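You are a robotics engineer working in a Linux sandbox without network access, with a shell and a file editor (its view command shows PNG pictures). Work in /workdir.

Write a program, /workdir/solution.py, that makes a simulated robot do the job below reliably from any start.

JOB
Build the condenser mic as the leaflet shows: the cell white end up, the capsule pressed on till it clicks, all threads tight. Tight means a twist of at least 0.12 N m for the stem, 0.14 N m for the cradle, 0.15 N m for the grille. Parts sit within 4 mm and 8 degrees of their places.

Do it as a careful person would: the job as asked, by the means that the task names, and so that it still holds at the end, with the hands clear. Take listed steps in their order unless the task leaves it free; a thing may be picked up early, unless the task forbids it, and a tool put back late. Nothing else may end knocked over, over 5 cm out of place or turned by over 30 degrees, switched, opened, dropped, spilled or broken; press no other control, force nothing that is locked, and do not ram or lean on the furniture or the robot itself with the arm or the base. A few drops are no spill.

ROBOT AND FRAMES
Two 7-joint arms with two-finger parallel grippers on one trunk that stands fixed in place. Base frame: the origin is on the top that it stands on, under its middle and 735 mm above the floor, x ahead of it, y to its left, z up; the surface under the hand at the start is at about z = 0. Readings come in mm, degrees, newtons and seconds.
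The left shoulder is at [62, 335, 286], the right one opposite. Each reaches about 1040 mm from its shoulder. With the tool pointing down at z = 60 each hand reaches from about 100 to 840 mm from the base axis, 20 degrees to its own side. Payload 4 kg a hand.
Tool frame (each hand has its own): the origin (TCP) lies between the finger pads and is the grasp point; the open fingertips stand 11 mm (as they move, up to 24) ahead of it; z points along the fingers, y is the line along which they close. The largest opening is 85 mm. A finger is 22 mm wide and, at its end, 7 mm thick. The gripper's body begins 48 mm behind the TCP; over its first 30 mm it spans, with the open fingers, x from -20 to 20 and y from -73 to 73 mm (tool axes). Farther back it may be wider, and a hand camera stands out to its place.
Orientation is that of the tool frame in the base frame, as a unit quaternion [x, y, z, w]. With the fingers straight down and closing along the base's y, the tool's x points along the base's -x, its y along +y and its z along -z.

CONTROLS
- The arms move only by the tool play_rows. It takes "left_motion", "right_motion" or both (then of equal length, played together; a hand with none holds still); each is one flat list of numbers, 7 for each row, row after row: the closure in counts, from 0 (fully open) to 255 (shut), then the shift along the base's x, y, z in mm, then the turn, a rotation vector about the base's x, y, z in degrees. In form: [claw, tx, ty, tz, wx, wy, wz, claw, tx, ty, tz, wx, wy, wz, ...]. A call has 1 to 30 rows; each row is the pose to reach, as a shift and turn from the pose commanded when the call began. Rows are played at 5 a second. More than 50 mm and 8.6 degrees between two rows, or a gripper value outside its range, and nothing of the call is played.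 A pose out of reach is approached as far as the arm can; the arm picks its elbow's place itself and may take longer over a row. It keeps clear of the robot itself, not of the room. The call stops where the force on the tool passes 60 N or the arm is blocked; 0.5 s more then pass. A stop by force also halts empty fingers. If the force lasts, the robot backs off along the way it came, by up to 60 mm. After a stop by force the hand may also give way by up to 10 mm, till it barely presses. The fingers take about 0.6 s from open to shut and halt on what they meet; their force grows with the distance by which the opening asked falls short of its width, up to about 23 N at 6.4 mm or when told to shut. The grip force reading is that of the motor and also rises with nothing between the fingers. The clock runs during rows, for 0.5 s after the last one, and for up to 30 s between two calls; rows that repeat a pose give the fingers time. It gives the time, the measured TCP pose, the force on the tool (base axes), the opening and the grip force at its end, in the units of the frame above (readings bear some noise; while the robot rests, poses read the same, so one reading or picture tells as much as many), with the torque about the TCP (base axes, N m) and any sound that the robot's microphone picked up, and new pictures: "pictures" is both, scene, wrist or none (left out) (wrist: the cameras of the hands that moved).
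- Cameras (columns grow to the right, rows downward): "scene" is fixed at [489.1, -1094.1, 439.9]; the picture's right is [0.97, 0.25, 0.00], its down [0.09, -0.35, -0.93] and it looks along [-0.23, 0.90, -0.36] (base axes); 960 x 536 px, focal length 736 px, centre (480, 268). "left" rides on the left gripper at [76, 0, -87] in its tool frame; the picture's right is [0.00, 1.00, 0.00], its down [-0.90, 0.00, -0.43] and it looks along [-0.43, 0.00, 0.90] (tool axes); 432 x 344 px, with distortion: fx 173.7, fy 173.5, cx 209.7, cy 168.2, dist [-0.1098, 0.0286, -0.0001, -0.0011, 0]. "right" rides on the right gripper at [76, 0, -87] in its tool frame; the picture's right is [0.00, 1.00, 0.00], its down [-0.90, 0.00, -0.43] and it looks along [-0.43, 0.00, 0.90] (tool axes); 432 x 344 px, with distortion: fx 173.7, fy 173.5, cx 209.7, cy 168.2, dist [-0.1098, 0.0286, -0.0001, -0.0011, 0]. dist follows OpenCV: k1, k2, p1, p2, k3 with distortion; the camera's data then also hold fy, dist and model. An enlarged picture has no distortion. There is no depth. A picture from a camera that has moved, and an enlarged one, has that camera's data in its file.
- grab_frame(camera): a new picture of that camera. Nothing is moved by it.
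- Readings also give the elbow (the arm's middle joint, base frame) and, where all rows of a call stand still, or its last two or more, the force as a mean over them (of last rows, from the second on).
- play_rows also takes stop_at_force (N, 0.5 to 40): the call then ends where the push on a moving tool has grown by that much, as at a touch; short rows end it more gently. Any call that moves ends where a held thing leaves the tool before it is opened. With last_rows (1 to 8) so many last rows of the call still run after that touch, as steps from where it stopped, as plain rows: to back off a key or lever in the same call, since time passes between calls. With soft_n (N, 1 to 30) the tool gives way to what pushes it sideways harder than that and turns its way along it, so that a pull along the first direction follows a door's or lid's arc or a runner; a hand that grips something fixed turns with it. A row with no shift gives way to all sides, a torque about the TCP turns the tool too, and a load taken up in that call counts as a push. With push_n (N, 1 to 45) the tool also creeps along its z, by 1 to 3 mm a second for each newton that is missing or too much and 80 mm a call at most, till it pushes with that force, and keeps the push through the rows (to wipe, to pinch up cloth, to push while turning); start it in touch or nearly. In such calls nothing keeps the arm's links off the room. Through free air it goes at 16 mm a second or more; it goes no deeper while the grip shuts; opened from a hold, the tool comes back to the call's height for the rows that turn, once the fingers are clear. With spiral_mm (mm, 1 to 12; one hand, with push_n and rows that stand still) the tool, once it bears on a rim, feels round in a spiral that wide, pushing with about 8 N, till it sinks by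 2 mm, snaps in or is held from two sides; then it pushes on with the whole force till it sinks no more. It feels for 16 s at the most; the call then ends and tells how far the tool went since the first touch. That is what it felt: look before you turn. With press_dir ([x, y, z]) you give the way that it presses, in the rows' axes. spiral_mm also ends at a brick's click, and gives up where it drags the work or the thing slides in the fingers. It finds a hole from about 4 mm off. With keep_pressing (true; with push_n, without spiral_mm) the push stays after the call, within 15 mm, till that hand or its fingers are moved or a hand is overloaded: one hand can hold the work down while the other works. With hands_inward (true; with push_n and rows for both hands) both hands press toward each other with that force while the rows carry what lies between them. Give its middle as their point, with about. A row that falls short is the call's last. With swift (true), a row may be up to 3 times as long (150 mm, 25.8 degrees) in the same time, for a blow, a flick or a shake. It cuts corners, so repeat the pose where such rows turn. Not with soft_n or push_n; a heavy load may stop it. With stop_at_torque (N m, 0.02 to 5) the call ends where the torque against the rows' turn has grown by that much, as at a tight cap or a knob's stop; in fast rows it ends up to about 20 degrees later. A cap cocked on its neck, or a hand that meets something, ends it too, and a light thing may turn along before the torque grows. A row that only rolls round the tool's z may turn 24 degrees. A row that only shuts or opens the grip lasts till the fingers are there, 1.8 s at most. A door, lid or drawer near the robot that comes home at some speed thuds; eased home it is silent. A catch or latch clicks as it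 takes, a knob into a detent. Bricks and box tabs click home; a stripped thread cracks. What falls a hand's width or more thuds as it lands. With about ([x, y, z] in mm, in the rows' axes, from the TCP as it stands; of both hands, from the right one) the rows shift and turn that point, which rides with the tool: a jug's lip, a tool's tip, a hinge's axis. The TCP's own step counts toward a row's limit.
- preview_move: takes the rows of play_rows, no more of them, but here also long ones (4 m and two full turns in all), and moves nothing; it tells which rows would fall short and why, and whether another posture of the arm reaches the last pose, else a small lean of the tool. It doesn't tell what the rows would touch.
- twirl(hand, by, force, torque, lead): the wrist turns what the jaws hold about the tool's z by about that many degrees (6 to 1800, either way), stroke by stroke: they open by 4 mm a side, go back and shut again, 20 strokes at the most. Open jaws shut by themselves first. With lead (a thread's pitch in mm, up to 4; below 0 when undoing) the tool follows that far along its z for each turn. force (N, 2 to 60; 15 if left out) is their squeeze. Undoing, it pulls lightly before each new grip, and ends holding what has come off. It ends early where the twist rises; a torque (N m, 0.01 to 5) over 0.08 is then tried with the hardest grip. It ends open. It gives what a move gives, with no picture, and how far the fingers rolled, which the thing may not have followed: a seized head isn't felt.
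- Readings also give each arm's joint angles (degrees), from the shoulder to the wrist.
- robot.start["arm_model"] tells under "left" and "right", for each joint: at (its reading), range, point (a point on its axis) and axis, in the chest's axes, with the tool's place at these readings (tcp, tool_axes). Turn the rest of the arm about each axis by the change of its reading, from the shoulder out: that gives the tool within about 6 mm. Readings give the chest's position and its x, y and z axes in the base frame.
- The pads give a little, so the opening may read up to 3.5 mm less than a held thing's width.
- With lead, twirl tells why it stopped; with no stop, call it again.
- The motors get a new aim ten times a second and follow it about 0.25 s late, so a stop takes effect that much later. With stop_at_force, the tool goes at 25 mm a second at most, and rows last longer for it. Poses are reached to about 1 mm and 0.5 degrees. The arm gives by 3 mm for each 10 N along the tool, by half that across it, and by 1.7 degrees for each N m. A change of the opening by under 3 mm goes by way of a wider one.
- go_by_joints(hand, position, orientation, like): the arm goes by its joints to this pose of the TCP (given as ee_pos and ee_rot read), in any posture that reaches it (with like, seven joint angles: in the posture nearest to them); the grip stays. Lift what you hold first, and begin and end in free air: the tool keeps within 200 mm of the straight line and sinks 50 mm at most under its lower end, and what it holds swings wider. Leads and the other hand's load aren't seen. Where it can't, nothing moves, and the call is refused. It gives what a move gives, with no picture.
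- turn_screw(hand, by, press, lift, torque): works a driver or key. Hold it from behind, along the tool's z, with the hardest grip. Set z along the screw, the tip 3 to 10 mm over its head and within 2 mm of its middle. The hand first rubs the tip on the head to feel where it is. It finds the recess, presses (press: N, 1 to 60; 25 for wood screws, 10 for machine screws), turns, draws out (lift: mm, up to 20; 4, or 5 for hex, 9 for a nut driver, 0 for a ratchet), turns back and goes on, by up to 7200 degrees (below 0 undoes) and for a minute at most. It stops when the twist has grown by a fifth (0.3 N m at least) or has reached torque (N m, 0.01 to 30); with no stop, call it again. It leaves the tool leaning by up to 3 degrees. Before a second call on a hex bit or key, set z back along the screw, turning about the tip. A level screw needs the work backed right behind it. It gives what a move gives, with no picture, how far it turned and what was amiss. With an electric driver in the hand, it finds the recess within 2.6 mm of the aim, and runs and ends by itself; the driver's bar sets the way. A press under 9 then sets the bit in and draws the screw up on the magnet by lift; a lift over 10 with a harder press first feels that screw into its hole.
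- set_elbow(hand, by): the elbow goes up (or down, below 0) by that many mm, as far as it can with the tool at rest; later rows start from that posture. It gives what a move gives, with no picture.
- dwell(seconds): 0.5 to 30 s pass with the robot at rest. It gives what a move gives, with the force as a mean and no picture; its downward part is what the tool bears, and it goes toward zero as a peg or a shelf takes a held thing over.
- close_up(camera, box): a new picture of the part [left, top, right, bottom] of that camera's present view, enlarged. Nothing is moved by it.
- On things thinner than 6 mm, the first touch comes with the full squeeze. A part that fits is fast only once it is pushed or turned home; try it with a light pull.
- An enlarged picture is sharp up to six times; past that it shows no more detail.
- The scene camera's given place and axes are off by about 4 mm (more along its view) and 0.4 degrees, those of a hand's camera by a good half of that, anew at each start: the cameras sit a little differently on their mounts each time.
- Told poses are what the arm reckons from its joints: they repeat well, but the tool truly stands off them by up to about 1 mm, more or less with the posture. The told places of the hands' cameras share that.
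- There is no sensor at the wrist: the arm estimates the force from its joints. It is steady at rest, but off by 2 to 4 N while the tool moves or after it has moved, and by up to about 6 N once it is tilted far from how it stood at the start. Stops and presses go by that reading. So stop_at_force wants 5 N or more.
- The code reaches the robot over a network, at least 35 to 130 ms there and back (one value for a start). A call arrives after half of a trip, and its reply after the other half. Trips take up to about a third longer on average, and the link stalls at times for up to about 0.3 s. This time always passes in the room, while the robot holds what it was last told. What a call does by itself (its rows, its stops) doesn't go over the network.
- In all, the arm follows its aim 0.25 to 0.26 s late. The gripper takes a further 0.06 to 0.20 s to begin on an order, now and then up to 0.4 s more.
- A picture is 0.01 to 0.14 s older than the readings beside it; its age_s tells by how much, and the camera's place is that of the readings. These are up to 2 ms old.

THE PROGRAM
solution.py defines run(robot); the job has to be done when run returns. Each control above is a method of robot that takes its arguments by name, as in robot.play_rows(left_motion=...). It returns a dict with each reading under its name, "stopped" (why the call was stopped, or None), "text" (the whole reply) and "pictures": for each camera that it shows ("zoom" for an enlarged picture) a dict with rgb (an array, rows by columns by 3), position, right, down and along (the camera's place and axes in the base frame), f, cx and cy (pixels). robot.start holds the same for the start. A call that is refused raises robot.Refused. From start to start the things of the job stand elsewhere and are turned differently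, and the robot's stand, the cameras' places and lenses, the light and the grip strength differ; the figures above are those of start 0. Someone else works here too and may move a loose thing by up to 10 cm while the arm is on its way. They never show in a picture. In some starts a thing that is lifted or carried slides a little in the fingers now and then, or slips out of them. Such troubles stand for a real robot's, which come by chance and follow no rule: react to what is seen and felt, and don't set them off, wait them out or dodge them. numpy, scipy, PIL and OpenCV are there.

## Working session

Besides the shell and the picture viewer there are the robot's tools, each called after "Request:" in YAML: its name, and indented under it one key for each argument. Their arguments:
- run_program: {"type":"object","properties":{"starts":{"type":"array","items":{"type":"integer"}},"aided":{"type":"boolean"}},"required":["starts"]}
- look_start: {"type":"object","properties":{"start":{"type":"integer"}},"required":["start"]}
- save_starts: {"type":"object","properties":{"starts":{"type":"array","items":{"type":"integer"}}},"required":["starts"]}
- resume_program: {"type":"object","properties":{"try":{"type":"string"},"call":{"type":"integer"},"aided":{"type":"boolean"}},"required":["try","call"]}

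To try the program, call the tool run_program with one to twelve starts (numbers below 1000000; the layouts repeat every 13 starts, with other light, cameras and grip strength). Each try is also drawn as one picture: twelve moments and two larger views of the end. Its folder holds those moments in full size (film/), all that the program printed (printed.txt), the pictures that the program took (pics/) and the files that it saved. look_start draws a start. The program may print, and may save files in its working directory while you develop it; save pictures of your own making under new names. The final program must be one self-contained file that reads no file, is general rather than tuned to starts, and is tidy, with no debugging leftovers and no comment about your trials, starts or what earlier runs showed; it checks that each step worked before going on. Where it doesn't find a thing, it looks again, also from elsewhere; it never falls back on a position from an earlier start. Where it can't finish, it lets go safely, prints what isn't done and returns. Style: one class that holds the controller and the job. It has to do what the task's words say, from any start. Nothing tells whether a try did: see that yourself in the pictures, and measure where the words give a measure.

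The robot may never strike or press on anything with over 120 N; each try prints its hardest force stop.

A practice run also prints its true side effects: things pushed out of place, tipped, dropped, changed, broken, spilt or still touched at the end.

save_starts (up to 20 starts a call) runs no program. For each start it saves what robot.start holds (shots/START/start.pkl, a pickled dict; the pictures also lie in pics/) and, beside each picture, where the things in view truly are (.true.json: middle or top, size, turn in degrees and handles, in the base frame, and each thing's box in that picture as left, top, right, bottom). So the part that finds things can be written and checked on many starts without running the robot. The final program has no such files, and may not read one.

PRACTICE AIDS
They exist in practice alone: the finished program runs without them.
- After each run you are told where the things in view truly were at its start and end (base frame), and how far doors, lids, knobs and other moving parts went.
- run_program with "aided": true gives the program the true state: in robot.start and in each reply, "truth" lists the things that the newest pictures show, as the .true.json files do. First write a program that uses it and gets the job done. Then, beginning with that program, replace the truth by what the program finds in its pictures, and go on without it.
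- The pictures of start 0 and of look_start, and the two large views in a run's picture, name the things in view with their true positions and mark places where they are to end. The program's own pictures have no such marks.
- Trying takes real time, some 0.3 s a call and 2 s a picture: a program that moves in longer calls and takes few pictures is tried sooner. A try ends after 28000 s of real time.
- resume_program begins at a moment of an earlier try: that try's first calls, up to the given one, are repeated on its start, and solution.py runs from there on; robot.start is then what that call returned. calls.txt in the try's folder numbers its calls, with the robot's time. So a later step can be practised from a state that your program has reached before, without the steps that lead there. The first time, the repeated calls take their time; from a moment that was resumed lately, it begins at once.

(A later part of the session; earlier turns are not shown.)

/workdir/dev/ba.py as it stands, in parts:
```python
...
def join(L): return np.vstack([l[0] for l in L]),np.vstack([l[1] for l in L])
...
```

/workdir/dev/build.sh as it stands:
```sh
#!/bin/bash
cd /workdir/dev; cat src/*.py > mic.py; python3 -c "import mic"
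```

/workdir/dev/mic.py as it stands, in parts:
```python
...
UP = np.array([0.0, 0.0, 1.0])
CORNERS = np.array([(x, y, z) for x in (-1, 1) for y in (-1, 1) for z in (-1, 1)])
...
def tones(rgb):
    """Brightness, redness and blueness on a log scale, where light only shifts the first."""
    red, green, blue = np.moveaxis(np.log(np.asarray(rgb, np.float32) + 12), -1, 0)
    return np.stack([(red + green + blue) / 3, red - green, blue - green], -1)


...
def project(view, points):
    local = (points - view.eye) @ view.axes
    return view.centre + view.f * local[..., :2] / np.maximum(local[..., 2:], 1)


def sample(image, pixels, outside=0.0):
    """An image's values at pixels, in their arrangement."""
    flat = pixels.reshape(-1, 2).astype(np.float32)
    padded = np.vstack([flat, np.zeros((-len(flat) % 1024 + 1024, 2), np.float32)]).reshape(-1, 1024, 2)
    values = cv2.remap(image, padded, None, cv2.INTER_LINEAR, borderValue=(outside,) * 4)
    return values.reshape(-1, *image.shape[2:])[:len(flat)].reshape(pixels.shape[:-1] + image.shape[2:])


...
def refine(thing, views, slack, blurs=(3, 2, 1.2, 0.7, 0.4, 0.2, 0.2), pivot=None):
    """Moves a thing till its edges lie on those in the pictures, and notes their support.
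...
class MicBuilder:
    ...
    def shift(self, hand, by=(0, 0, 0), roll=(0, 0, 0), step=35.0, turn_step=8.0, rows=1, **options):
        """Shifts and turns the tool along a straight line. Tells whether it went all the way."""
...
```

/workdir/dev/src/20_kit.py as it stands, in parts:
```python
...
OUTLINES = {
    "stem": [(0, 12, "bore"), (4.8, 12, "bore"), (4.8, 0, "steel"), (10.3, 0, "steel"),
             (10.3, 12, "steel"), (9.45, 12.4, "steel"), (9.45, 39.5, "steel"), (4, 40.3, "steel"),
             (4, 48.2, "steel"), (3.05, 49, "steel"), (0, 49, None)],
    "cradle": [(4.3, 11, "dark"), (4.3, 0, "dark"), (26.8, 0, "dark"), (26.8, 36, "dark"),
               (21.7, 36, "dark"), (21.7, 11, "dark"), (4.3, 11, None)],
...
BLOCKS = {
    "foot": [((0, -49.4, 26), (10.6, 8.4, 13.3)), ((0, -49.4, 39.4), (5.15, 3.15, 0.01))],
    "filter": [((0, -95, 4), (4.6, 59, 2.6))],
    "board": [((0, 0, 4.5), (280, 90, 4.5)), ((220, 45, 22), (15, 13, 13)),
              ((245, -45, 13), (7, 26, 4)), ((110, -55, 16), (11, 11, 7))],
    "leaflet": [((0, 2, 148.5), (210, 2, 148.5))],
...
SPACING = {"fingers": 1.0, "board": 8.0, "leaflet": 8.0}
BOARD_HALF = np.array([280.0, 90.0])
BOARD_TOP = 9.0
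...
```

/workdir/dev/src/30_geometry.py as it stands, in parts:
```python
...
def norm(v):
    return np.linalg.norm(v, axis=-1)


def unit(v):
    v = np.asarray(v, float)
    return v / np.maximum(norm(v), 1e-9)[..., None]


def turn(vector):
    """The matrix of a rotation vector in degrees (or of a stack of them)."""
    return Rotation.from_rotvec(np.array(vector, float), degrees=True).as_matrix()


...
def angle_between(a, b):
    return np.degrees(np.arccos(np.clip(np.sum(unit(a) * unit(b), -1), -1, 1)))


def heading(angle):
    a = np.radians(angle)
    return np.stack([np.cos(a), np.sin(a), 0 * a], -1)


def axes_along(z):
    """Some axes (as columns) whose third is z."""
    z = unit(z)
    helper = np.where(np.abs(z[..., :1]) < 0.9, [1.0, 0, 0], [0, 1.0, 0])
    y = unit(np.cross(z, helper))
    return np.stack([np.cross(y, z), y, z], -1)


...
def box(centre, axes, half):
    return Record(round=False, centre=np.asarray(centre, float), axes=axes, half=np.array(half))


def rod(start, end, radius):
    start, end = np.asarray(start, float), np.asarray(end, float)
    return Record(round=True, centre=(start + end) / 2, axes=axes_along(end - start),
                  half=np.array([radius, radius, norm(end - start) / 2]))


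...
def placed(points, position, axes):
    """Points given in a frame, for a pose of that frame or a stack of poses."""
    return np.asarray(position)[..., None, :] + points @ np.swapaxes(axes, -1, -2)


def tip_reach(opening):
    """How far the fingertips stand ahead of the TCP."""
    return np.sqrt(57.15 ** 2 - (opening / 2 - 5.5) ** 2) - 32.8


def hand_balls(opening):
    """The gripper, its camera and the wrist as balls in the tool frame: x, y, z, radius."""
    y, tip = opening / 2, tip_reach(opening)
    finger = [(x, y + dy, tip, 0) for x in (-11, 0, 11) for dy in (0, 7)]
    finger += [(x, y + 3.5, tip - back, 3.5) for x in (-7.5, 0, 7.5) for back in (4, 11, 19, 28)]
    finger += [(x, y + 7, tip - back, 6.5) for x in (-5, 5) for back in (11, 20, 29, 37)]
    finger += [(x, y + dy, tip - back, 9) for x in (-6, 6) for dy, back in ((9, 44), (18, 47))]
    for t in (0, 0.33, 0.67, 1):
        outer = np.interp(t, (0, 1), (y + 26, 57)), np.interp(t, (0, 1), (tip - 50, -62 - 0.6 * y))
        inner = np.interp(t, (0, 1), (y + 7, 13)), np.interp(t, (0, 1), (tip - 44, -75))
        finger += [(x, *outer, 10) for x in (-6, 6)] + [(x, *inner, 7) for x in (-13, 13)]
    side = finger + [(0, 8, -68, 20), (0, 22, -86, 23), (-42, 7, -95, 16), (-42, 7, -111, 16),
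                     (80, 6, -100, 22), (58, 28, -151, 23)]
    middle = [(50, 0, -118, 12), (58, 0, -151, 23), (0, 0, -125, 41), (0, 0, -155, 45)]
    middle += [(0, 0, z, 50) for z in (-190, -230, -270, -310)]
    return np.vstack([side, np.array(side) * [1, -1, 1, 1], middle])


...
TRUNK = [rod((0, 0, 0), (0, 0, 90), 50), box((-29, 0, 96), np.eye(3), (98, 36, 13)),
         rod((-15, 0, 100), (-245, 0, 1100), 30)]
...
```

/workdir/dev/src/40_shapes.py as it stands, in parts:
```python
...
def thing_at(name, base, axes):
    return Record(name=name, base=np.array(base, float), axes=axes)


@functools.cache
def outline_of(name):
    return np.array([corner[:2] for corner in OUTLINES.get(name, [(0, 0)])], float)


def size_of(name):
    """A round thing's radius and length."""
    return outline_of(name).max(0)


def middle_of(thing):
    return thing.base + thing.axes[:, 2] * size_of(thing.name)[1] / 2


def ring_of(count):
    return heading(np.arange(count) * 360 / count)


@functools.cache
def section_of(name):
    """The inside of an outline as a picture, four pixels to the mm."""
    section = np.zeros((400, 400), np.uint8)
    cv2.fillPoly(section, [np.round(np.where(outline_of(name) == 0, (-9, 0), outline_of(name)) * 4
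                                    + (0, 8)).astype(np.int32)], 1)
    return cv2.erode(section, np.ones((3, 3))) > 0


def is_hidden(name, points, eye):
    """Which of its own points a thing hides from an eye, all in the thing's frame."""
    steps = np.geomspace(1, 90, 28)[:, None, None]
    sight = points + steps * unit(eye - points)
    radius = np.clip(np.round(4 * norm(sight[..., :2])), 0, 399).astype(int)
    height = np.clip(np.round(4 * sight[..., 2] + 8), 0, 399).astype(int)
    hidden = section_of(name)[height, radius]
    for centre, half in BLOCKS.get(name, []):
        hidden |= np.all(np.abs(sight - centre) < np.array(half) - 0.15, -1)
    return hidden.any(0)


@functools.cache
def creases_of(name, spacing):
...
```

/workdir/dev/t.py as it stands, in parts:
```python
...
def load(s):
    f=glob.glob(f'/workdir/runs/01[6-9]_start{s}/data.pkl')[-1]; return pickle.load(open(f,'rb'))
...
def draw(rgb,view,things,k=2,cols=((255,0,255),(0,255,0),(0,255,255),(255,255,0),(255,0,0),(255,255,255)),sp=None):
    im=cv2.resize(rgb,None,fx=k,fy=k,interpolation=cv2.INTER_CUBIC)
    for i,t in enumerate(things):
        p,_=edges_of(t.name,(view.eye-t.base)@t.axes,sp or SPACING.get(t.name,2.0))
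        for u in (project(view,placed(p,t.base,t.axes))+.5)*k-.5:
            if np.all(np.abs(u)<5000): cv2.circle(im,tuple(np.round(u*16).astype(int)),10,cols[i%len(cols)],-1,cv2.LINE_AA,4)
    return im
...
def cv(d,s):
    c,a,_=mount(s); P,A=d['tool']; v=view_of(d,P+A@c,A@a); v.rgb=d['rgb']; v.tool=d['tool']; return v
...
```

View /workdir/pics/a.png

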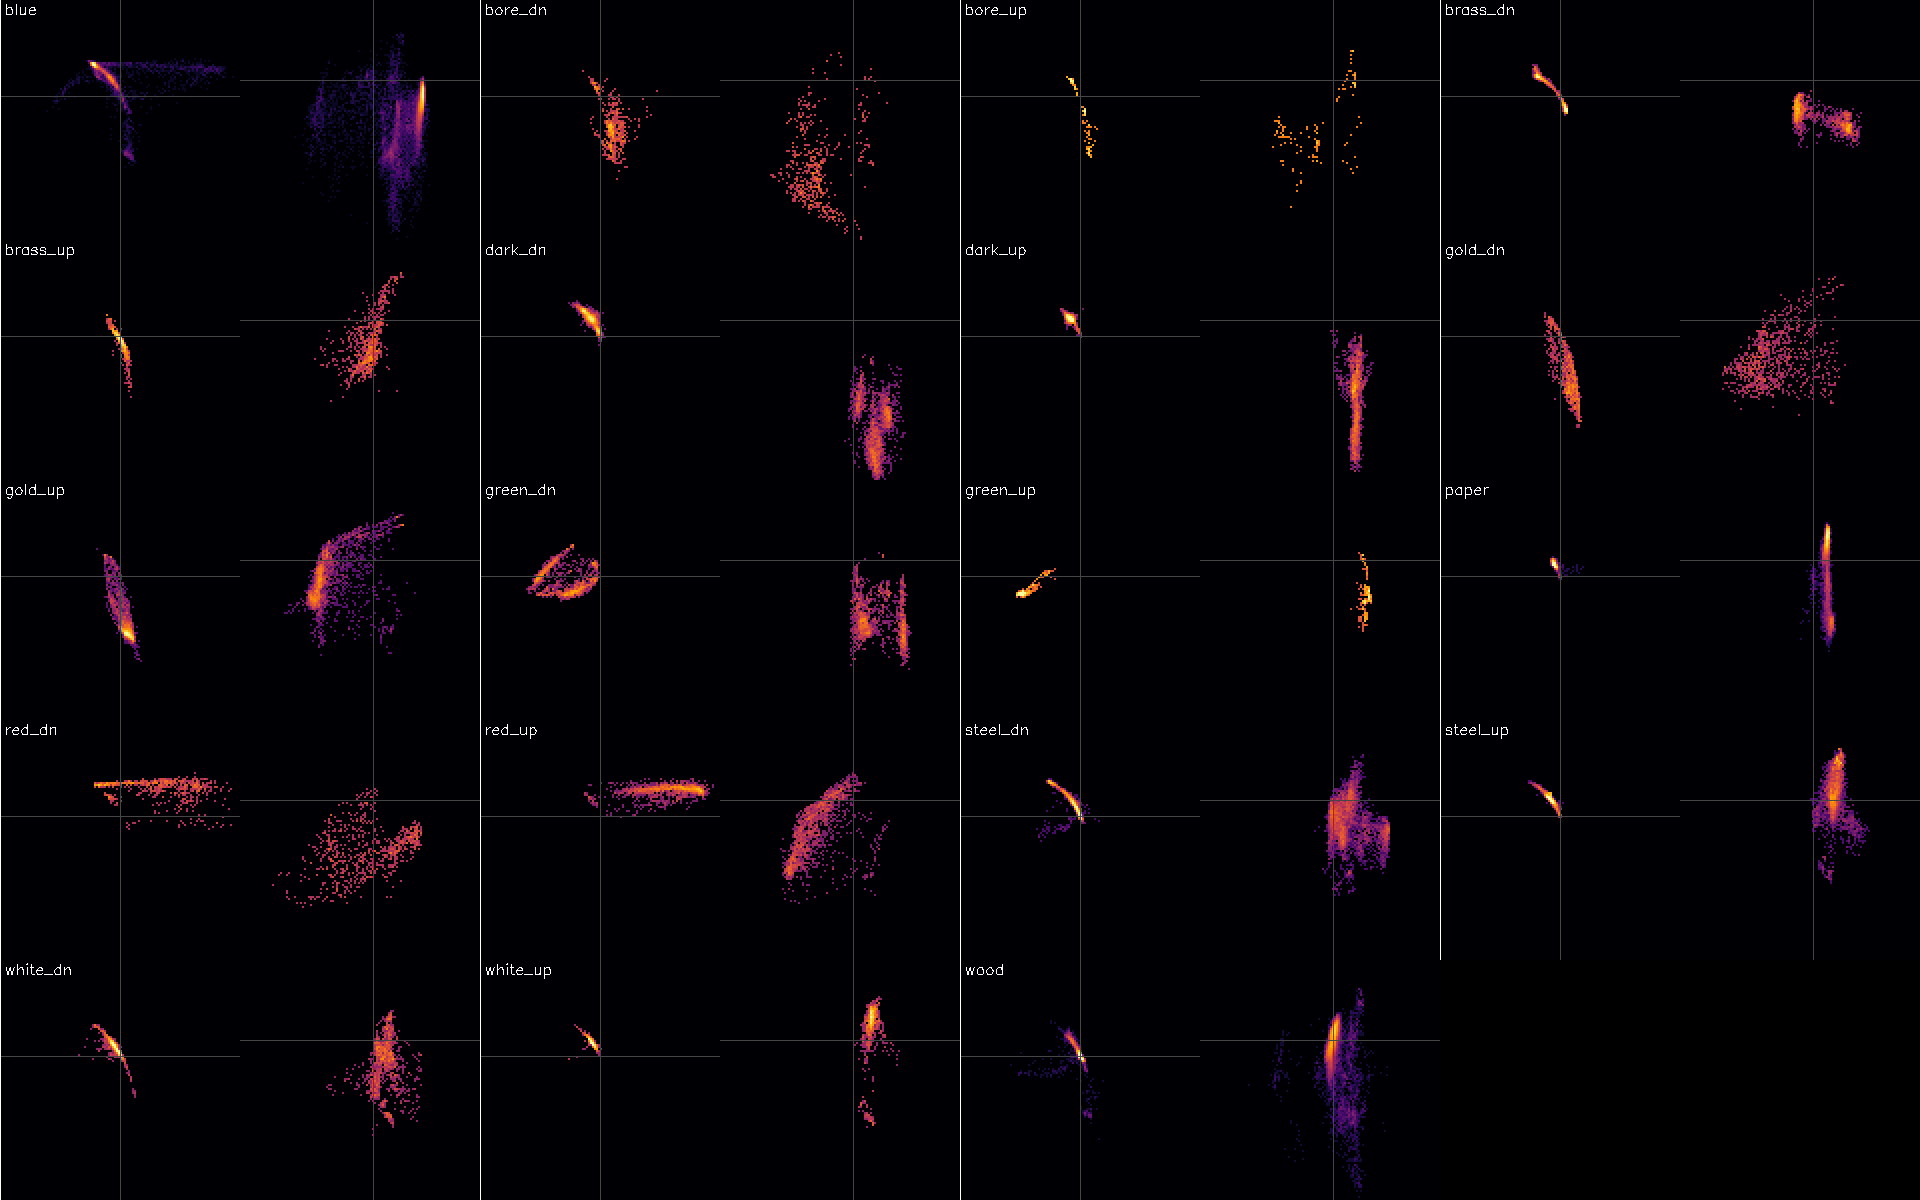

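```bash
cd /workdir/dev; python3 - <<'E'
s=open('src/20_kit.py').read()
s=s.replace('BOARD_HALF =','''# Each finish's tones beside those of the table's wood, and their spread
FINISHES = {
    "wood": ((-0.1, 0, 0), (0.35, 0.035, 0.05)),
    "blue": ((-0.4, -0.33, 0.39), (0.35, 0.045, 0.045)),
    "paper": ((0.2, -0.07, 0.14), (0.3, 0.025, 0.03)),
    "white": ((0.1, -0.09, 0.16), (0.35, 0.05, 0.06)),
    "steel": ((0.1, -0.12, 0.21), (0.4, 0.05, 0.06)),
    "brass": ((-0.1, -0.03, 0.0), (0.5, 0.06, 0.14)),
    "gold": ((-0.25, 0.07, -0.62), (0.45, 0.1, 0.25)),
    "green": ((-0.8, -0.55, -0.1), (0.35, 0.2, 0.18)),
    "red": ((-0.5, 0.9, 0.33), (0.45, 0.3, 0.1)),
    "dark": ((-1.4, -0.12, 0.21), (0.45, 0.06, 0.09)),
    "bore": ((-1.6, 0, -0.1), (0.5, 0.2, 0.4)),
}
MIRRORS = ("steel", "brass", "gold")
LOOSE = ("cradle", "body", "grille", "cell", "capsule", "ring", "stem")  # the plainest to see first
LEAFLET_LEAN = 27.0
BOARD_HALF =''')
open('src/20_kit.py','w').write(s)
s=open('src/40_shapes.py').read()
s=s[:s.index('@functools.cache\ndef skin_of')]+'''@functools.cache
def skin_of(name):
    """Patches of a round thing's surface: middles, normals, areas and finishes."""
    patches = []
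    for (*start, finish), (*end, _) in zip(OUTLINES[name], OUTLINES[name][1:]):
        side = np.subtract(end, start)
        spacing = 2.5 + size_of(name)[0] / 7
        count = int(norm(side) / spacing) + 1
        for radius, height in start + (np.arange(count)[:, None] + 0.5) / count * side:
            ring = ring_of(max(5, int(2 * np.pi * radius / spacing)))
            area = 2 * np.pi * radius * norm(side) / count / len(ring)
            patches += [(radius * out + height * UP, unit(side[1] * out - side[0] * UP), area, finish)
                        for out in ring]
    return tuple(np.array(column) for column in zip(*patches))


@functools.cache
def skin_seen(name, slant):
    """The patches that an eye sees from `slant` degrees off the axis, toward the thing's x."""
    points, normals, areas, finishes = skin_of(name)
    toward = turn((0, slant, 0)) @ UP
    facing = normals @ toward
    seen = (facing > 0.15) & ~is_hidden(name, points, 400 * toward)
    return Record(points=points[seen], areas=(areas * facing)[seen],
                  mirrored=(2 * facing[:, None] * normals - toward)[seen],
                  is_mirror=np.isin(finishes[seen], MIRRORS),
                  finishes=np.array([list(FINISHES).index(finish) for finish in finishes[seen]]))


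@functools.cache
def rods_of(name):
    """A round thing as a stack of rods: (low end, high end, radius) for each."""
    outline, rods = outline_of(name), []
    for (radius, low), (next_radius, high) in zip(outline, outline[1:]):
        if high > low:
            radius = max(radius, next_radius)
            if rods and rods[-1][2] - radius < 2:
                rods[-1] = (rods[-1][0], high, max(radius, rods[-1][2]))
            elif radius:
                rods.append((low, high, radius))
    return rods


def solids_of(thing):
    axis = thing.axes[:, 2]
    solids = [rod(thing.base + low * axis, thing.base + high * axis, radius)
              for low, high, radius in rods_of(thing.name)]
    return solids + [box(thing.base + thing.axes @ centre, thing.axes, half)
                     for centre, half in BLOCKS.get(thing.name, [])]


@functools.cache
def shell_of(name):
    """Points on the outside of a thing, close enough together to stand for it."""
    points = [radius * ring_of(12) + height * UP for low, high, radius in rods_of(name)
              for height in np.linspace(low, high, int((high - low) / 12) + 2)]
    points += [np.vstack([share * size_of(name)[0] * ring_of(8) for share in (0.3, 0.65)])]
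    points += [centre + CORNERS * half * (1, share, 1) for centre, half in BLOCKS.get(name, [])
               for share in (0.3, 0.65, 1)]
    return np.vstack(points)


def balls_of(thing):
    points = placed(shell_of(thing.name), thing.base, thing.axes)
    return np.c_[points, np.zeros(len(points))]


def ground_height(board, points):
    """The height of the table or the board under points."""
    local = np.abs((points - board.base) @ board.axes)[..., :2]
    return np.where(np.all(local < BOARD_HALF, -1), BOARD_TOP, 0.0)


def resting_bases(name, board, middles, axes):
    """The bases of a thing let down on the table or the board, for stacks of places and axes."""
    bases = middles - axes[..., 2] * size_of(name)[1] / 2
    shell = placed(shell_of(name), bases, axes)
    return bases + (ground_height(board, shell) - shell[..., 2]).max(-1)[..., None] * UP


'''
open('src/40_shapes.py','w').write(s)
E
cat > src/47_find.py <<'E'
def add_colours(view, wood):
    """Notes for each pixel how much likelier each finish is there than the bare table or board."""
    likeness = np.stack([
        np.exp(-0.5 * np.square((view.tones - np.float32(wood + mean)) / np.float32(spread)).sum(-1))
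        for mean, spread in FINISHES.values()], -1)
    view.likeness = likeness
    view.odds = np.log((likeness + 0.1) / (likeness[..., :2].max(-1, keepdims=True) + 0.1))
    view.known = view.blind.copy()
    return view


def paint(view, mask, solids, margin=1.0):
    """Marks where solids show in a picture."""
    for solid in solids:
        corners = np.vstack([ring_of(16) + UP, ring_of(16) - UP]) if solid.round else CORNERS
        corners = placed(corners * (solid.half + margin), solid.centre, solid.axes)
        depth = (corners - view.eye) @ view.axes[:, 2]
        if depth.max() > 20:
            near = depth < 20
            share = ((depth[~near, None] - 20) / (depth[~near, None] - depth[near]))[..., None]
            cut = corners[~near, None] + share * (corners[near] - corners[~near, None])
            pixels = project(view, np.vstack([corners[~near], cut.reshape(-1, 3)]))
            cv2.fillConvexPoly(mask, cv2.convexHull(np.round(pixels).astype(np.int32)), 1)


def showing(views, point, reach):
    """The views that show something within `reach` of a point."""
    return [view for view in views if is_in_view(view, point, reach)]


def is_in_view(view, points, reach):
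    depth = (points - view.eye) @ view.axes[:, 2]
    size = np.array(view.blind.shape[::-1])
    beyond = (np.abs(project(view, points) - size / 2) - size / 2).max(-1)
    return (depth > 30) & (beyond * depth < 1.3 * reach * view.f)


def seen_as(views, points, finishes):
    """For each view and point, how like one of the finishes it looks; NaN where it isn't seen."""
    columns = [list(FINISHES).index(finish) for finish in finishes]
    return np.array([np.where(sample(view.known, project(view, points), outside=1) < 0.01,
                              sample(view.likeness[..., columns].max(-1), project(view, points)), np.nan)
                     for view in views])


def grid(xs, ys, z=0.0):
    return np.stack(np.broadcast_arrays(np.asarray(xs)[None], np.asarray(ys)[:, None], z), -1)


def wood_tones(views):
    """The table's tones: the commonest that has the board's blue beside it."""
    pixels = np.vstack([view.tones[::4, ::4][view.blind[::4, ::4] == 0] for view in views])
    pixels = pixels[pixels[:, 0] > np.median(pixels[:, 0]) - 0.6]
    bins = np.arange(-1, 1.001, 0.02)
    counts = ndimage.gaussian_filter(np.histogram2d(pixels[:, 1], pixels[:, 2], [bins, bins])[0], 1)
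    blue = ndimage.shift(counts, -np.array(FINISHES["blue"][0][1:]) / 0.02, order=1)
    hue = bins[list(np.unravel_index(np.argmax(counts * blue), counts.shape))] + 0.01
    return np.median(pixels[norm(pixels[:, 1:] - hue) < 0.05], 0)


def find_board(views):
    """The blue board, with its y pointing away from the robot, or None."""
    places = grid(np.arange(-400, 1200, 8), np.arange(-1000, 1000, 8), BOARD_TOP)
    blue, wood = (np.nansum(seen_as(views, places, [finish]), 0) for finish in ("blue", "wood"))
    votes = np.clip(blue - wood, -1, 1).astype(np.float32)
    stencil = grid(np.arange(-320, 321, 8), np.arange(-320, 321, 8))
    best, board = 250, None
    for yaw in range(0, 180, 2):
        inside = np.all(np.abs(stencil @ turn(yaw * UP))[..., :2] < BOARD_HALF, -1)
        score = cv2.filter2D(votes, -1, inside.astype(np.float32), borderType=cv2.BORDER_CONSTANT)
        if score.max() > best:
            best, centre = score.max(), places.reshape(-1, 3)[score.argmax()] * (1, 1, 0)
            away = np.sign(heading(yaw + 90.0) @ centre)
            board = thing_at("board", centre, turn((yaw + 90 - 90 * away) * UP))
    return board and refine(board, views, (15, 15, 0, 0, 0, 3), blurs=(10, 6, 4, 2, 1, 0.5))


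def find_leaflet(views, board):
    """The leaning sheet behind the board, or None."""
    sheet = grid(np.arange(-200, 201, 16), np.arange(4, 120, 12)).reshape(-1, 3)[:, (0, 2, 1)]
    bases = placed(grid(np.arange(-160, 161, 10), np.arange(90, 260, 6)).reshape(-1, 3), board.base, board.axes)
    best, leaflet = 40, None
    for yaw in range(-24, 25, 4):
        axes = board.axes @ turn(yaw * UP) @ turn((-LEAFLET_LEAN, 0, 0))
        pixels = (project(view, placed(sheet, bases, axes)) for view in views)
        score = sum(sample((view.likeness[..., 2] - view.likeness[..., 0]) * (1 - view.known), where).sum(1)
                    for view, where in zip(views, pixels))
        if score.max() > best:
            best, leaflet = score.max(), thing_at("leaflet", bases[score.argmax()], axes)
    return leaflet and refine(leaflet, views, (8, 8, 0, 0, 0, 3), blurs=(5, 3, 2, 1, 0.5), pivot=leaflet.base)


def find_heaps(views, board):
    """Rods that stand for whatever else lies on the table and is bigger than any part."""
    places = placed(grid(np.arange(-640, 641, 4), np.arange(-280, 400, 4), 8.0), board.base, board.axes)
    bare = np.fmax.reduce(seen_as(views, places, ["wood", "blue"]), 0)
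    room = 4 * ndimage.distance_transform_edt(ndimage.binary_closing(bare < 0.05, iterations=2))
    pieces = ndimage.label(room > 10)[0]
    room[~np.isin(pieces, pieces[room > 40])] = 0
    heaps = []
    while room.max() > 12 and len(heaps) < 40:
        centre, radius = places.reshape(-1, 3)[room.argmax()] * (1, 1, 0), room.max()
        heaps.append(rod(centre, centre + min(1.6 * radius, 130) * UP, radius))
        room[norm((places - centre)[..., :2]) + room < 1.15 * radius + 12] = 0
    return heaps


def colour_evidence(name, views, bases, directions):
    """How well the pictures' colours speak for a round thing, for stacks of bases and axis directions."""
    evidence, middles = np.zeros(len(bases)), bases + directions * size_of(name)[1] / 2
    for view in views:
        toward = unit(view.eye - middles)
        slants = np.round(angle_between(directions, toward) / 10) * 10
        slants[~is_in_view(view, middles, norm(size_of(name)))] = -1
        side = unit(np.cross(directions, toward) + 1e-6)
        axes = np.stack([np.cross(side, directions), side, directions], -1)
        odds = np.pad(view.odds * (1 - view.known[..., None]), ((1, 1), (1, 1), (0, 0)))
        for slant in set(slants) - {-1}:
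            skin, these = skin_seen(name, slant), slants == slant
            pixels = project(view, placed(skin.points, bases[these], axes[these])) + 1.5
            column, row = np.moveaxis(np.clip(pixels, 0, np.array(odds.shape[1::-1]) - 1).astype(int), -1, 0)
            patches = odds[row, column, skin.finishes]
            # Metal that mirrors the table looks like the table.
            shows_table = skin.is_mirror & (axes[these, 2] @ skin.mirrored.T < 0.25)
            evidence[these] += np.where(shows_table, np.maximum(patches, 0) / 2, patches) @ skin.areas
    return evidence


def stances(board):
    """Directions that a part's axis may have: on flat ground, and against the board's edge."""
    flat = np.vstack([UP, -UP, ring_of(24)])
    leaning = [turn(lean * way) @ UP for lean in (14, 27) for way in ring_of(4)]
    propped = [unit(way + rise * UP) for rise in (-0.3, 0.3) for way in ring_of(16)]
    return flat @ board.axes.T, np.vstack([leaning, propped]) @ board.axes.T


def settle_on_edges(guess, views, board, blurs):
    """Fits a part as it stands on flat ground, or freely where it lies or leans."""
    if abs(guess.axes[2, 2]) > 0.999:
        fitted = refine(guess, views, (5, 5, 0.5, 0, 0, 0), blurs)
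    else:
        fitted = refine(guess, views, (5, 5, 2, 8, 8, 8), blurs)
    colours = colour_evidence(guess.name, views, fitted.base[None], fitted.axes[None, :, 2])[0]
    fitted.colours = colours
    fitted.score = (colours + 8 * fitted.evidence) * (1 if fitted.axes[2, 2] > 0.99999 else 0.92)
    return fitted


def find_part(name, views, board, places):
    """The likeliest pose of a loose part with its middle over one of the places, or None."""
    radius, length = size_of(name)
    finishes = set(skin_of(name)[3]) - {"brass", "bore"}
    heights = np.arange(5, length + 15, 12)[:, None, None] * UP
    views = showing(views, places.mean((0, 1)), norm(np.ptp(places, (0, 1))) / 2 + 50)
    hints = [seen_as(views, places + height, finishes) > 0.3 for height in heights]
    hints = np.any([hint.sum(0) >= min(len(views), 2 if len(views) > 8 else 1) for hint in hints], 0)
    reach = int(max(radius, length / 3) / norm(places[0, 1] - places[0, 0])) | 1
    places = places[ndimage.uniform_filter(hints.astype(float), reach + 2) > 0.1]
    to_edge = np.abs((np.abs((places - board.base) @ board.axes)[:, :2] - BOARD_HALF).max(1))
    flat, on_edge = stances(board)
    middles = np.vstack([np.repeat(places, len(flat), 0), np.repeat(places[to_edge < length], len(on_edge), 0)])
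    directions = np.vstack([np.tile(flat, (len(places), 1)), np.tile(on_edge, (np.sum(to_edge < length), 1))])
    if not len(middles):
        return None
    axes = axes_along(directions)
    bases = np.vstack([resting_bases(name, board, middles[i:i + 5000], axes[i:i + 5000])
                       for i in range(0, len(middles), 5000)])
    evidence, fits = colour_evidence(name, views, bases, directions), []
    evidence *= np.where(np.abs(directions[:, 2]) > 0.999, 1.25, 1)
    top = evidence.max()
    while len(fits) < 8 and evidence.max() > max(0.4 * top, 40):
        i = evidence.argmax()
        near = showing(views, middles[i], length + radius)
        fits.append(settle_on_edges(thing_at(name, bases[i], axes[i]), near, board, (3, 2, 1.2, 0.7, 0.4)))
        alike = (angle_between(directions, directions[i]) < 25) & (
            (np.abs(directions[:, 2]) > 0.999) == (abs(directions[i, 2]) > 0.999))
        evidence[alike & (norm(middles - middles[i]) < 10)] = 0
    return max(fits, key=lambda fit: fit.score, default=None)


E
python3 - <<'E'
s=open('src/30_geometry.py').read()
s=s.replace('''def hand_balls(''','''def finger_solids(position, axes, opening):
    """The fingers and the palm, as they hide things from the hand's camera."""
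    y, tip = opening / 2, tip_reach(opening)
    blocks = [((0, y + 3.5, tip - 19), (11.5, 3.5, 19)), ((0, y + 9, tip - 25), (8, 5, 19)),
              ((0, y + 20, tip - 52), (14, 20, 16)), ((0, 37, -70), (20, 37, 20))]
    return [box(position + axes @ (np.array(centre) * (1, side, 1)), axes, half)
            for centre, half in blocks for side in (-1, 1)]


def hand_balls(''')
open('src/30_geometry.py','w').write(s)
E
./build.sh
cat >> t.py <<'E'
def prep(d,s,wood=None):
    v=cv(d,s); paint(v,v.blind,finger_solids(*d['tool'],d['opening']))
    paint(v,v.blind,TRUNK+[rod((62,y,0),(62,y,340),52) for y in(-335,335)],3)
    return v if wood is None else add_colours(v,wood)
def rect_axis(t): return np.round(t.axes[:,2],2)
E
cat > det.py <<'E'
from t import *
def one(s):
    D=load(s); T=D['truth']; t0=time.time()
    V=[prep(d,s) for d in D['data'] if d['tag']=='survey']; wood=wood_tones(V); V=[add_colours(v,wood) for v in V]
    B=find_board(V); yaw=lambda t:np.degrees(np.arctan2(t.axes[1,0],t.axes[0,0]))
    L=find_leaflet(V,B); Lt=T['leaflet']
    out=[f"== {s} board {B.base[:2]-T['board']['centre'][:2]} {yaw(B)-T['board']['yaw']:.2f} sup {B.support:.2f} leaflet {((L.base-Lt['centre'])@turn(Lt['yaw']*UP))[:2]} {yaw(L)-Lt['yaw']:.1f} sup {L.support:.2f} t={time.time()-t0:.1f}"]
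    F=refine(thing_at('foot',B.base+9*UP,B.axes),V,(3,3,0,0,0,2))
    P=refine(thing_at('filter',B.base+B.axes@(220,49,163),B.axes@turn((90,0,0))),V,(2,2,1,1,1,2))
    out.append(f"   foot {F.base[:2]-T['foot']['centre'][:2]} {F.support:.2f} filter {(middle_of(P)-B.base)@B.axes} {P.support:.2f}")
    for v in V: paint(v,v.known,solids_of(B)[1:]+solids_of(F)+solids_of(P)+solids_of(L),2)
    H=find_heaps(V,B)
    for v in V: paint(v,v.known,H,2)
    places=placed(grid(np.arange(-380,381,4),np.arange(-260,240,4)),B.base,B.axes); found=[]
    for n in LOOSE:
        t0=time.time(); g=find_part(n,V,B,places)
        if g is None: out.append(f'   {n} NONE'); continue
        found.append(g); e=middle_of(g)-T[n]['centre']; tilt=angle_between(g.axes[:,2],UP)
        bad=norm(e)>3 or abs(tilt-T[n]['tilt'])>5
        out.append(f"   {n:8s} {e} tilt {tilt:.0f}/{T[n]['tilt']} sup {g.support:.2f} col {g.colours:.0f} ev {g.evidence:.0f} t={time.time()-t0:.1f} {'BAD' if bad else ''}")
        for v in V: paint(v,v.known,solids_of(g),1.5)
    print('\n'.join(out),len(H),flush=True)
    sheet([draw((v.rgb*(1-.35*v.known[...,None])).astype(np.uint8),v,found+[B,L,F,P],k=1) for v in V],f'/workdir/pics/d{s}.png',3)
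for s in map(int,sys.argv[1:]): one(s)
E
OMP_NUM_THREADS=1 python3 det.py 0 14 15 16 17 18 > o1.txt 2>&1 & OMP_NUM_THREADS=1 python3 det.py 20 21 22 23 24 25 > o2.txt 2>&1; wait; cat o1.txt o2.txt
```

```text
== 0 board [1.42 0.3 ] -0.10 sup 0.69 leaflet [  0.42 -94.32] -0.0 sup 0.72 t=12.3
   foot [1.23 0.7 ] 0.51 filter [220.94  44.82 163.32] 0.68
   cradle   [1.95 0.36 0.39] tilt 0/0 sup 0.74 col 20127 ev 1169 t=5.3 
   body     [0.14 0.08 0.7 ] tilt 0/0 sup 0.67 col 3417 ev 572 t=4.5 
   grille   [ 1.27 -0.04  1.85] tilt 89/90 sup 0.67 col 5987 ev 568 t=9.0 
   cell     [1.1  0.79 1.04] tilt 0/0 sup 0.64 col 2468 ev 324 t=7.5 
   capsule  [ 1.94 -1.25 -0.33] tilt 0/0 sup 0.34 col 2061 ev 73 t=2.6 
   ring NONE
   stem     [1.33 0.18 0.36] tilt 0/0 sup 0.59 col 2200 ev 647 t=6.9  11
== 14 board [3.22 0.72] 0.08 sup 0.63 leaflet [ -1.41 -90.98] -0.7 sup 0.30 t=7.4
   foot [2.44 1.15] 0.51 filter [219.2   44.   164.31] 0.52
   cradle   [ 1.23  1.47 -1.53] tilt 0/0 sup 0.71 col 17037 ev 1017 t=5.4 
   body     [ 1.95 -0.34 -0.32] tilt 0/0 sup 0.69 col 4811 ev 716 t=5.0 
   grille   [ 2.31 -0.74 -1.13] tilt 0/0 sup 0.54 col 5856 ev 417 t=12.1 
   cell     [2.36 0.26 0.38] tilt 0/0 sup 0.72 col 1650 ev 333 t=10.1 
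   capsule  [ 0.93  0.63 -0.45] tilt 0/0 sup 0.58 col 2537 ev 267 t=3.2 
   ring     [ 6.84 -5.56 -7.92] tilt 0/0 sup 0.50 col 514 ev 295 t=0.5 BAD
   stem     [ 1.5   0.23 -0.91] tilt 0/0 sup 0.54 col 1338 ev 283 t=6.9  11
== 15 board [2.42 1.28] -0.09 sup 0.63 leaflet [ -0.01 -92.59] -0.1 sup 0.74 t=8.4
   foot [1.69 1.89] 0.49 filter [219.91  44.08 163.82] 0.57
   cradle   [ 1.47  1.45 -0.55] tilt 0/0 sup 0.61 col 12925 ev 681 t=4.2 
   body     [ 0.5   1.32 -0.33] tilt 0/0 sup 0.57 col 5400 ev 511 t=6.2 
   grille   [ 1.64 -0.38 -1.25] tilt 0/0 sup 0.50 col 5647 ev 360 t=11.4 
   cell     [1.93 0.33 0.66] tilt 0/0 sup 0.70 col 2937 ev 513 t=8.1 
   capsule  [1.66 0.47 0.06] tilt 0/0 sup 0.57 col 2918 ev 294 t=2.4 
   ring     [ 5.98 -6.12 -8.01] tilt 0/0 sup 0.45 col 474 ev 237 t=0.3 BAD
   stem     [2.15 0.19 0.08] tilt 0/0 sup 0.54 col 1484 ev 288 t=6.0  11
== 16 board [1.65 0.94] 0.17 sup 0.63 leaflet [ -1.04 -91.24] 1.1 sup 0.43 t=8.7
   foot [1.33 1.33] 0.49 filter [219.15  44.28 162.71] 0.52
   cradle   [-0.61  0.88 -0.5 ] tilt 0/0 sup 0.68 col 16657 ev 913 t=4.4 
   body     [-0.38  1.45 -1.13] tilt 0/0 sup 0.69 col 3658 ev 560 t=6.2 
   grille   [ 1.33  0.37 -0.29] tilt 14/14 sup 0.62 col 5776 ev 507 t=11.7 
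   cell     [1.38 1.3  1.16] tilt 0/0 sup 0.71 col 3330 ev 627 t=6.2 
   capsule  [ 3.87 -0.57 -0.03] tilt 0/0 sup 0.49 col 1576 ev 199 t=2.6 BAD
   ring     [ 4.53 -6.4  -7.82] tilt 0/0 sup 0.43 col 274 ev 208 t=0.5 BAD
   stem     [1.43 1.37 0.6 ] tilt 71/71 sup 0.47 col 3094 ev 267 t=4.7  11
== 17 board [0.55 1.12] 0.06 sup 0.67 leaflet [ -0.75 -93.69] -0.1 sup 0.70 t=5.0
   foot [0.3  1.41] 0.46 filter [220.05  44.25 162.5 ] 0.56
   cradle   [0.4  1.74 0.75] tilt 0/0 sup 0.59 col 14290 ev 654 t=1.7 
   body     [0.4  0.94 0.02] tilt 0/0 sup 0.57 col 4434 ev 599 t=4.7 
   grille   [ 1.1   1.38 -0.45] tilt 0/0 sup 0.45 col 5944 ev 297 t=5.9 
   cell     [0.99 0.89 0.98] tilt 0/0 sup 0.57 col 1839 ev 219 t=4.6 
   capsule  [1.23 1.06 0.98] tilt 180/180 sup 0.72 col 1895 ev 358 t=1.6 
   ring     [-6.6  10.86 10.91] tilt 89/0 sup 0.39 col 283 ev 158 t=0.2 BAD
   stem     [1.01 0.56 0.38] tilt 0/0 sup 0.37 col 977 ev 126 t=3.9  10
== 18 board [1.29 0.78] 0.02 sup 0.67 leaflet [ -3.63 -88.5 ] -0.0 sup 0.54 t=5.1
   foot [1.   1.12] 0.51 filter [219.67  44.68 164.06] 0.63
   cradle   [ 1.14  0.81 -0.06] tilt 18/17 sup 0.71 col 13202 ev 733 t=1.6 
   body     [1.41 0.41 0.58] tilt 0/0 sup 0.71 col 5090 ev 899 t=5.5 
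   grille   [1.33 0.59 0.44] tilt 0/0 sup 0.70 col 6904 ev 649 t=7.8 
   cell     [ 0.89 -0.33  0.6 ] tilt 0/0 sup 0.69 col 1808 ev 318 t=6.9 
   capsule  [ 0.46 -0.07 -0.21] tilt 0/0 sup 0.54 col 1779 ev 235 t=2.2 
   ring     [ 5.03 -5.46 -7.55] tilt 0/0 sup 0.49 col 437 ev 283 t=0.4 BAD
   stem     [1.1  0.52 0.03] tilt 0/0 sup 0.58 col 868 ev 329 t=4.5  11
== 20 board [1.12 0.99] 0.15 sup 0.66 leaflet [  6.16 -94.45] -0.3 sup 0.57 t=12.0
   foot [1.23 1.25] 0.48 filter [221.05  44.67 163.29] 0.64
   cradle   [-0.17  0.62 -0.2 ] tilt 0/0 sup 0.68 col 12034 ev 783 t=2.5 
   body     [0.78 1.22 0.19] tilt 0/0 sup 0.66 col 7356 ev 931 t=14.0 
   grille   [ 1.2   0.48 -0.75] tilt 0/0 sup 0.48 col 5805 ev 322 t=13.2 
   cell     [0.97 0.5  0.54] tilt 0/0 sup 0.70 col 2718 ev 481 t=11.3 
   capsule  [ 0.43 -0.12 -0.13] tilt 0/0 sup 0.56 col 1870 ev 248 t=3.8 
   ring     [-0.56 -6.77 -6.89] tilt 0/0 sup 0.51 col 563 ev 298 t=0.6 BAD
   stem     [ 0.37  0.91 -0.04] tilt 0/0 sup 0.51 col 1439 ev 259 t=7.3  12
== 21 board [ 0.76 -0.02] 0.02 sup 0.65 leaflet [ 11.5  -92.46] 1.4 sup 0.43 t=9.6
   foot [0.51 0.46] 0.46 filter [219.91  44.51 162.2 ] 0.52
   cradle   [ 0.28 -0.76  0.82] tilt 0/0 sup 0.71 col 11273 ev 758 t=2.2 
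   body     [1.35 0.51 0.77] tilt 0/0 sup 0.68 col 3859 ev 593 t=12.7 
   grille   [ 1.23 -0.64 -0.23] tilt 0/0 sup 0.53 col 6475 ev 401 t=13.1 
   cell     [1.01 0.11 0.91] tilt 86/90 sup 0.65 col 3069 ev 251 t=11.9 
   capsule  [ 1.17 -1.21  0.23] tilt 0/0 sup 0.52 col 4150 ev 323 t=5.1 
   ring     [-5.25  9.52 11.7 ] tilt 90/0 sup 0.41 col 354 ev 182 t=0.5 BAD
   stem     [129.66 305.71  -4.86] tilt 30/0 sup 0.21 col 868 ev -40 t=8.0 BAD 11
== 22 board [1.23 0.99] -0.03 sup 0.65 leaflet [  0.13 -91.75] 0.7 sup 0.41 t=8.0
   foot [0.93 1.43] 0.50 filter [220.16  44.64 163.82] 0.61
   cradle   [0.74 1.31 0.5 ] tilt 0/0 sup 0.71 col 14983 ev 981 t=4.4 
   body     [0.77 0.51 0.83] tilt 0/0 sup 0.64 col 5275 ev 678 t=11.1 
   grille   [ 0.6   0.59 -0.43] tilt 0/0 sup 0.53 col 6548 ev 487 t=10.4 
   cell     [ 0.78 -0.93  0.59] tilt 0/0 sup 0.69 col 1566 ev 312 t=7.6 
   capsule  [0.74 0.86 1.15] tilt 0/0 sup 0.57 col 5676 ev 442 t=1.9 
   ring     [ 4.56 -5.64 -7.71] tilt 0/0 sup 0.50 col 336 ev 291 t=0.3 BAD
   stem     [1.21 0.66 0.77] tilt 0/0 sup 0.57 col 2810 ev 651 t=5.0  11
== 23 board [-0.04  0.72] 0.10 sup 0.68 leaflet [ -1.39 -95.26] -0.2 sup 0.74 t=5.5
   foot [-0.08  1.13] 0.48 filter [219.47  45.07 163.62] 0.57
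   cradle   [0.37 0.08 0.88] tilt 0/0 sup 0.74 col 7756 ev 829 t=1.7 
   body     [0.32 0.31 0.53] tilt 0/0 sup 0.59 col 3433 ev 546 t=4.6 
   grille   [-0.08  0.94  0.1 ] tilt 0/0 sup 0.55 col 7474 ev 463 t=5.9 
   cell     [-0.39  0.16  1.4 ] tilt 0/0 sup 0.71 col 1908 ev 367 t=4.2 
   capsule  [-0.96  0.31  0.19] tilt 0/0 sup 0.48 col 1810 ev 185 t=1.4 
   ring     [-5.35 12.56 11.56] tilt 89/0 sup 0.37 col 437 ev 143 t=0.2 BAD
   stem     [0.09 0.65 0.27] tilt 0/0 sup 0.56 col 1649 ev 345 t=3.4  10
== 24 board [0.81 0.44] 0.11 sup 0.63 leaflet [ -2.43 -88.2 ] 0.5 sup 0.64 t=5.4
   foot [1.14 0.2 ] 0.50 filter [219.38  44.61 163.72] 0.55
   cradle   [ 0.83 -0.47  0.59] tilt 0/0 sup 0.78 col 6944 ev 744 t=0.9 
   body     [0.91 0.38 0.22] tilt 0/0 sup 0.67 col 4482 ev 706 t=5.6 
   grille   [ 1.53  0.04 -0.26] tilt 0/0 sup 0.55 col 5754 ev 427 t=6.1 
   cell     [0.89 0.88 1.33] tilt 88/90 sup 0.70 col 4782 ev 377 t=7.9 
   capsule  [3.42 0.27 0.63] tilt 0/0 sup 0.56 col 2802 ev 239 t=2.4 BAD
   ring     [ 5.62 -6.76 -7.63] tilt 0/0 sup 0.45 col 294 ev 230 t=0.2 BAD
   stem     [1.64 0.21 0.45] tilt 0/0 sup 0.49 col 1118 ev 244 t=3.2  12
== 25 board [0.83 1.52] 0.15 sup 0.62 leaflet [  2.05 -92.87] 0.5 sup 0.52 t=5.1
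   foot [0.65 1.55] 0.47 filter [220.2   44.53 164.54] 0.54
   cradle   [-0.3   1.41  0.01] tilt 0/0 sup 0.64 col 21910 ev 999 t=2.9 
   body     [ 0.24  0.28 -0.06] tilt 0/0 sup 0.63 col 4484 ev 585 t=2.7 
   grille   [ 0.83  0.97 -0.35] tilt 0/0 sup 0.62 col 11226 ev 766 t=8.7 
   cell     [0.54 0.26 0.77] tilt 0/0 sup 0.61 col 2164 ev 291 t=6.0 
   capsule  [ 2.72  0.84 -0.2 ] tilt 0/0 sup 0.49 col 1855 ev 143 t=2.3 
   ring     [ 5.3  -5.09 -8.16] tilt 0/0 sup 0.49 col 518 ev 276 t=0.2 BAD
   stem     [-1.16  2.77  2.03] tilt 89/91 sup 0.39 col 2680 ev 144 t=5.1 BAD 11
```

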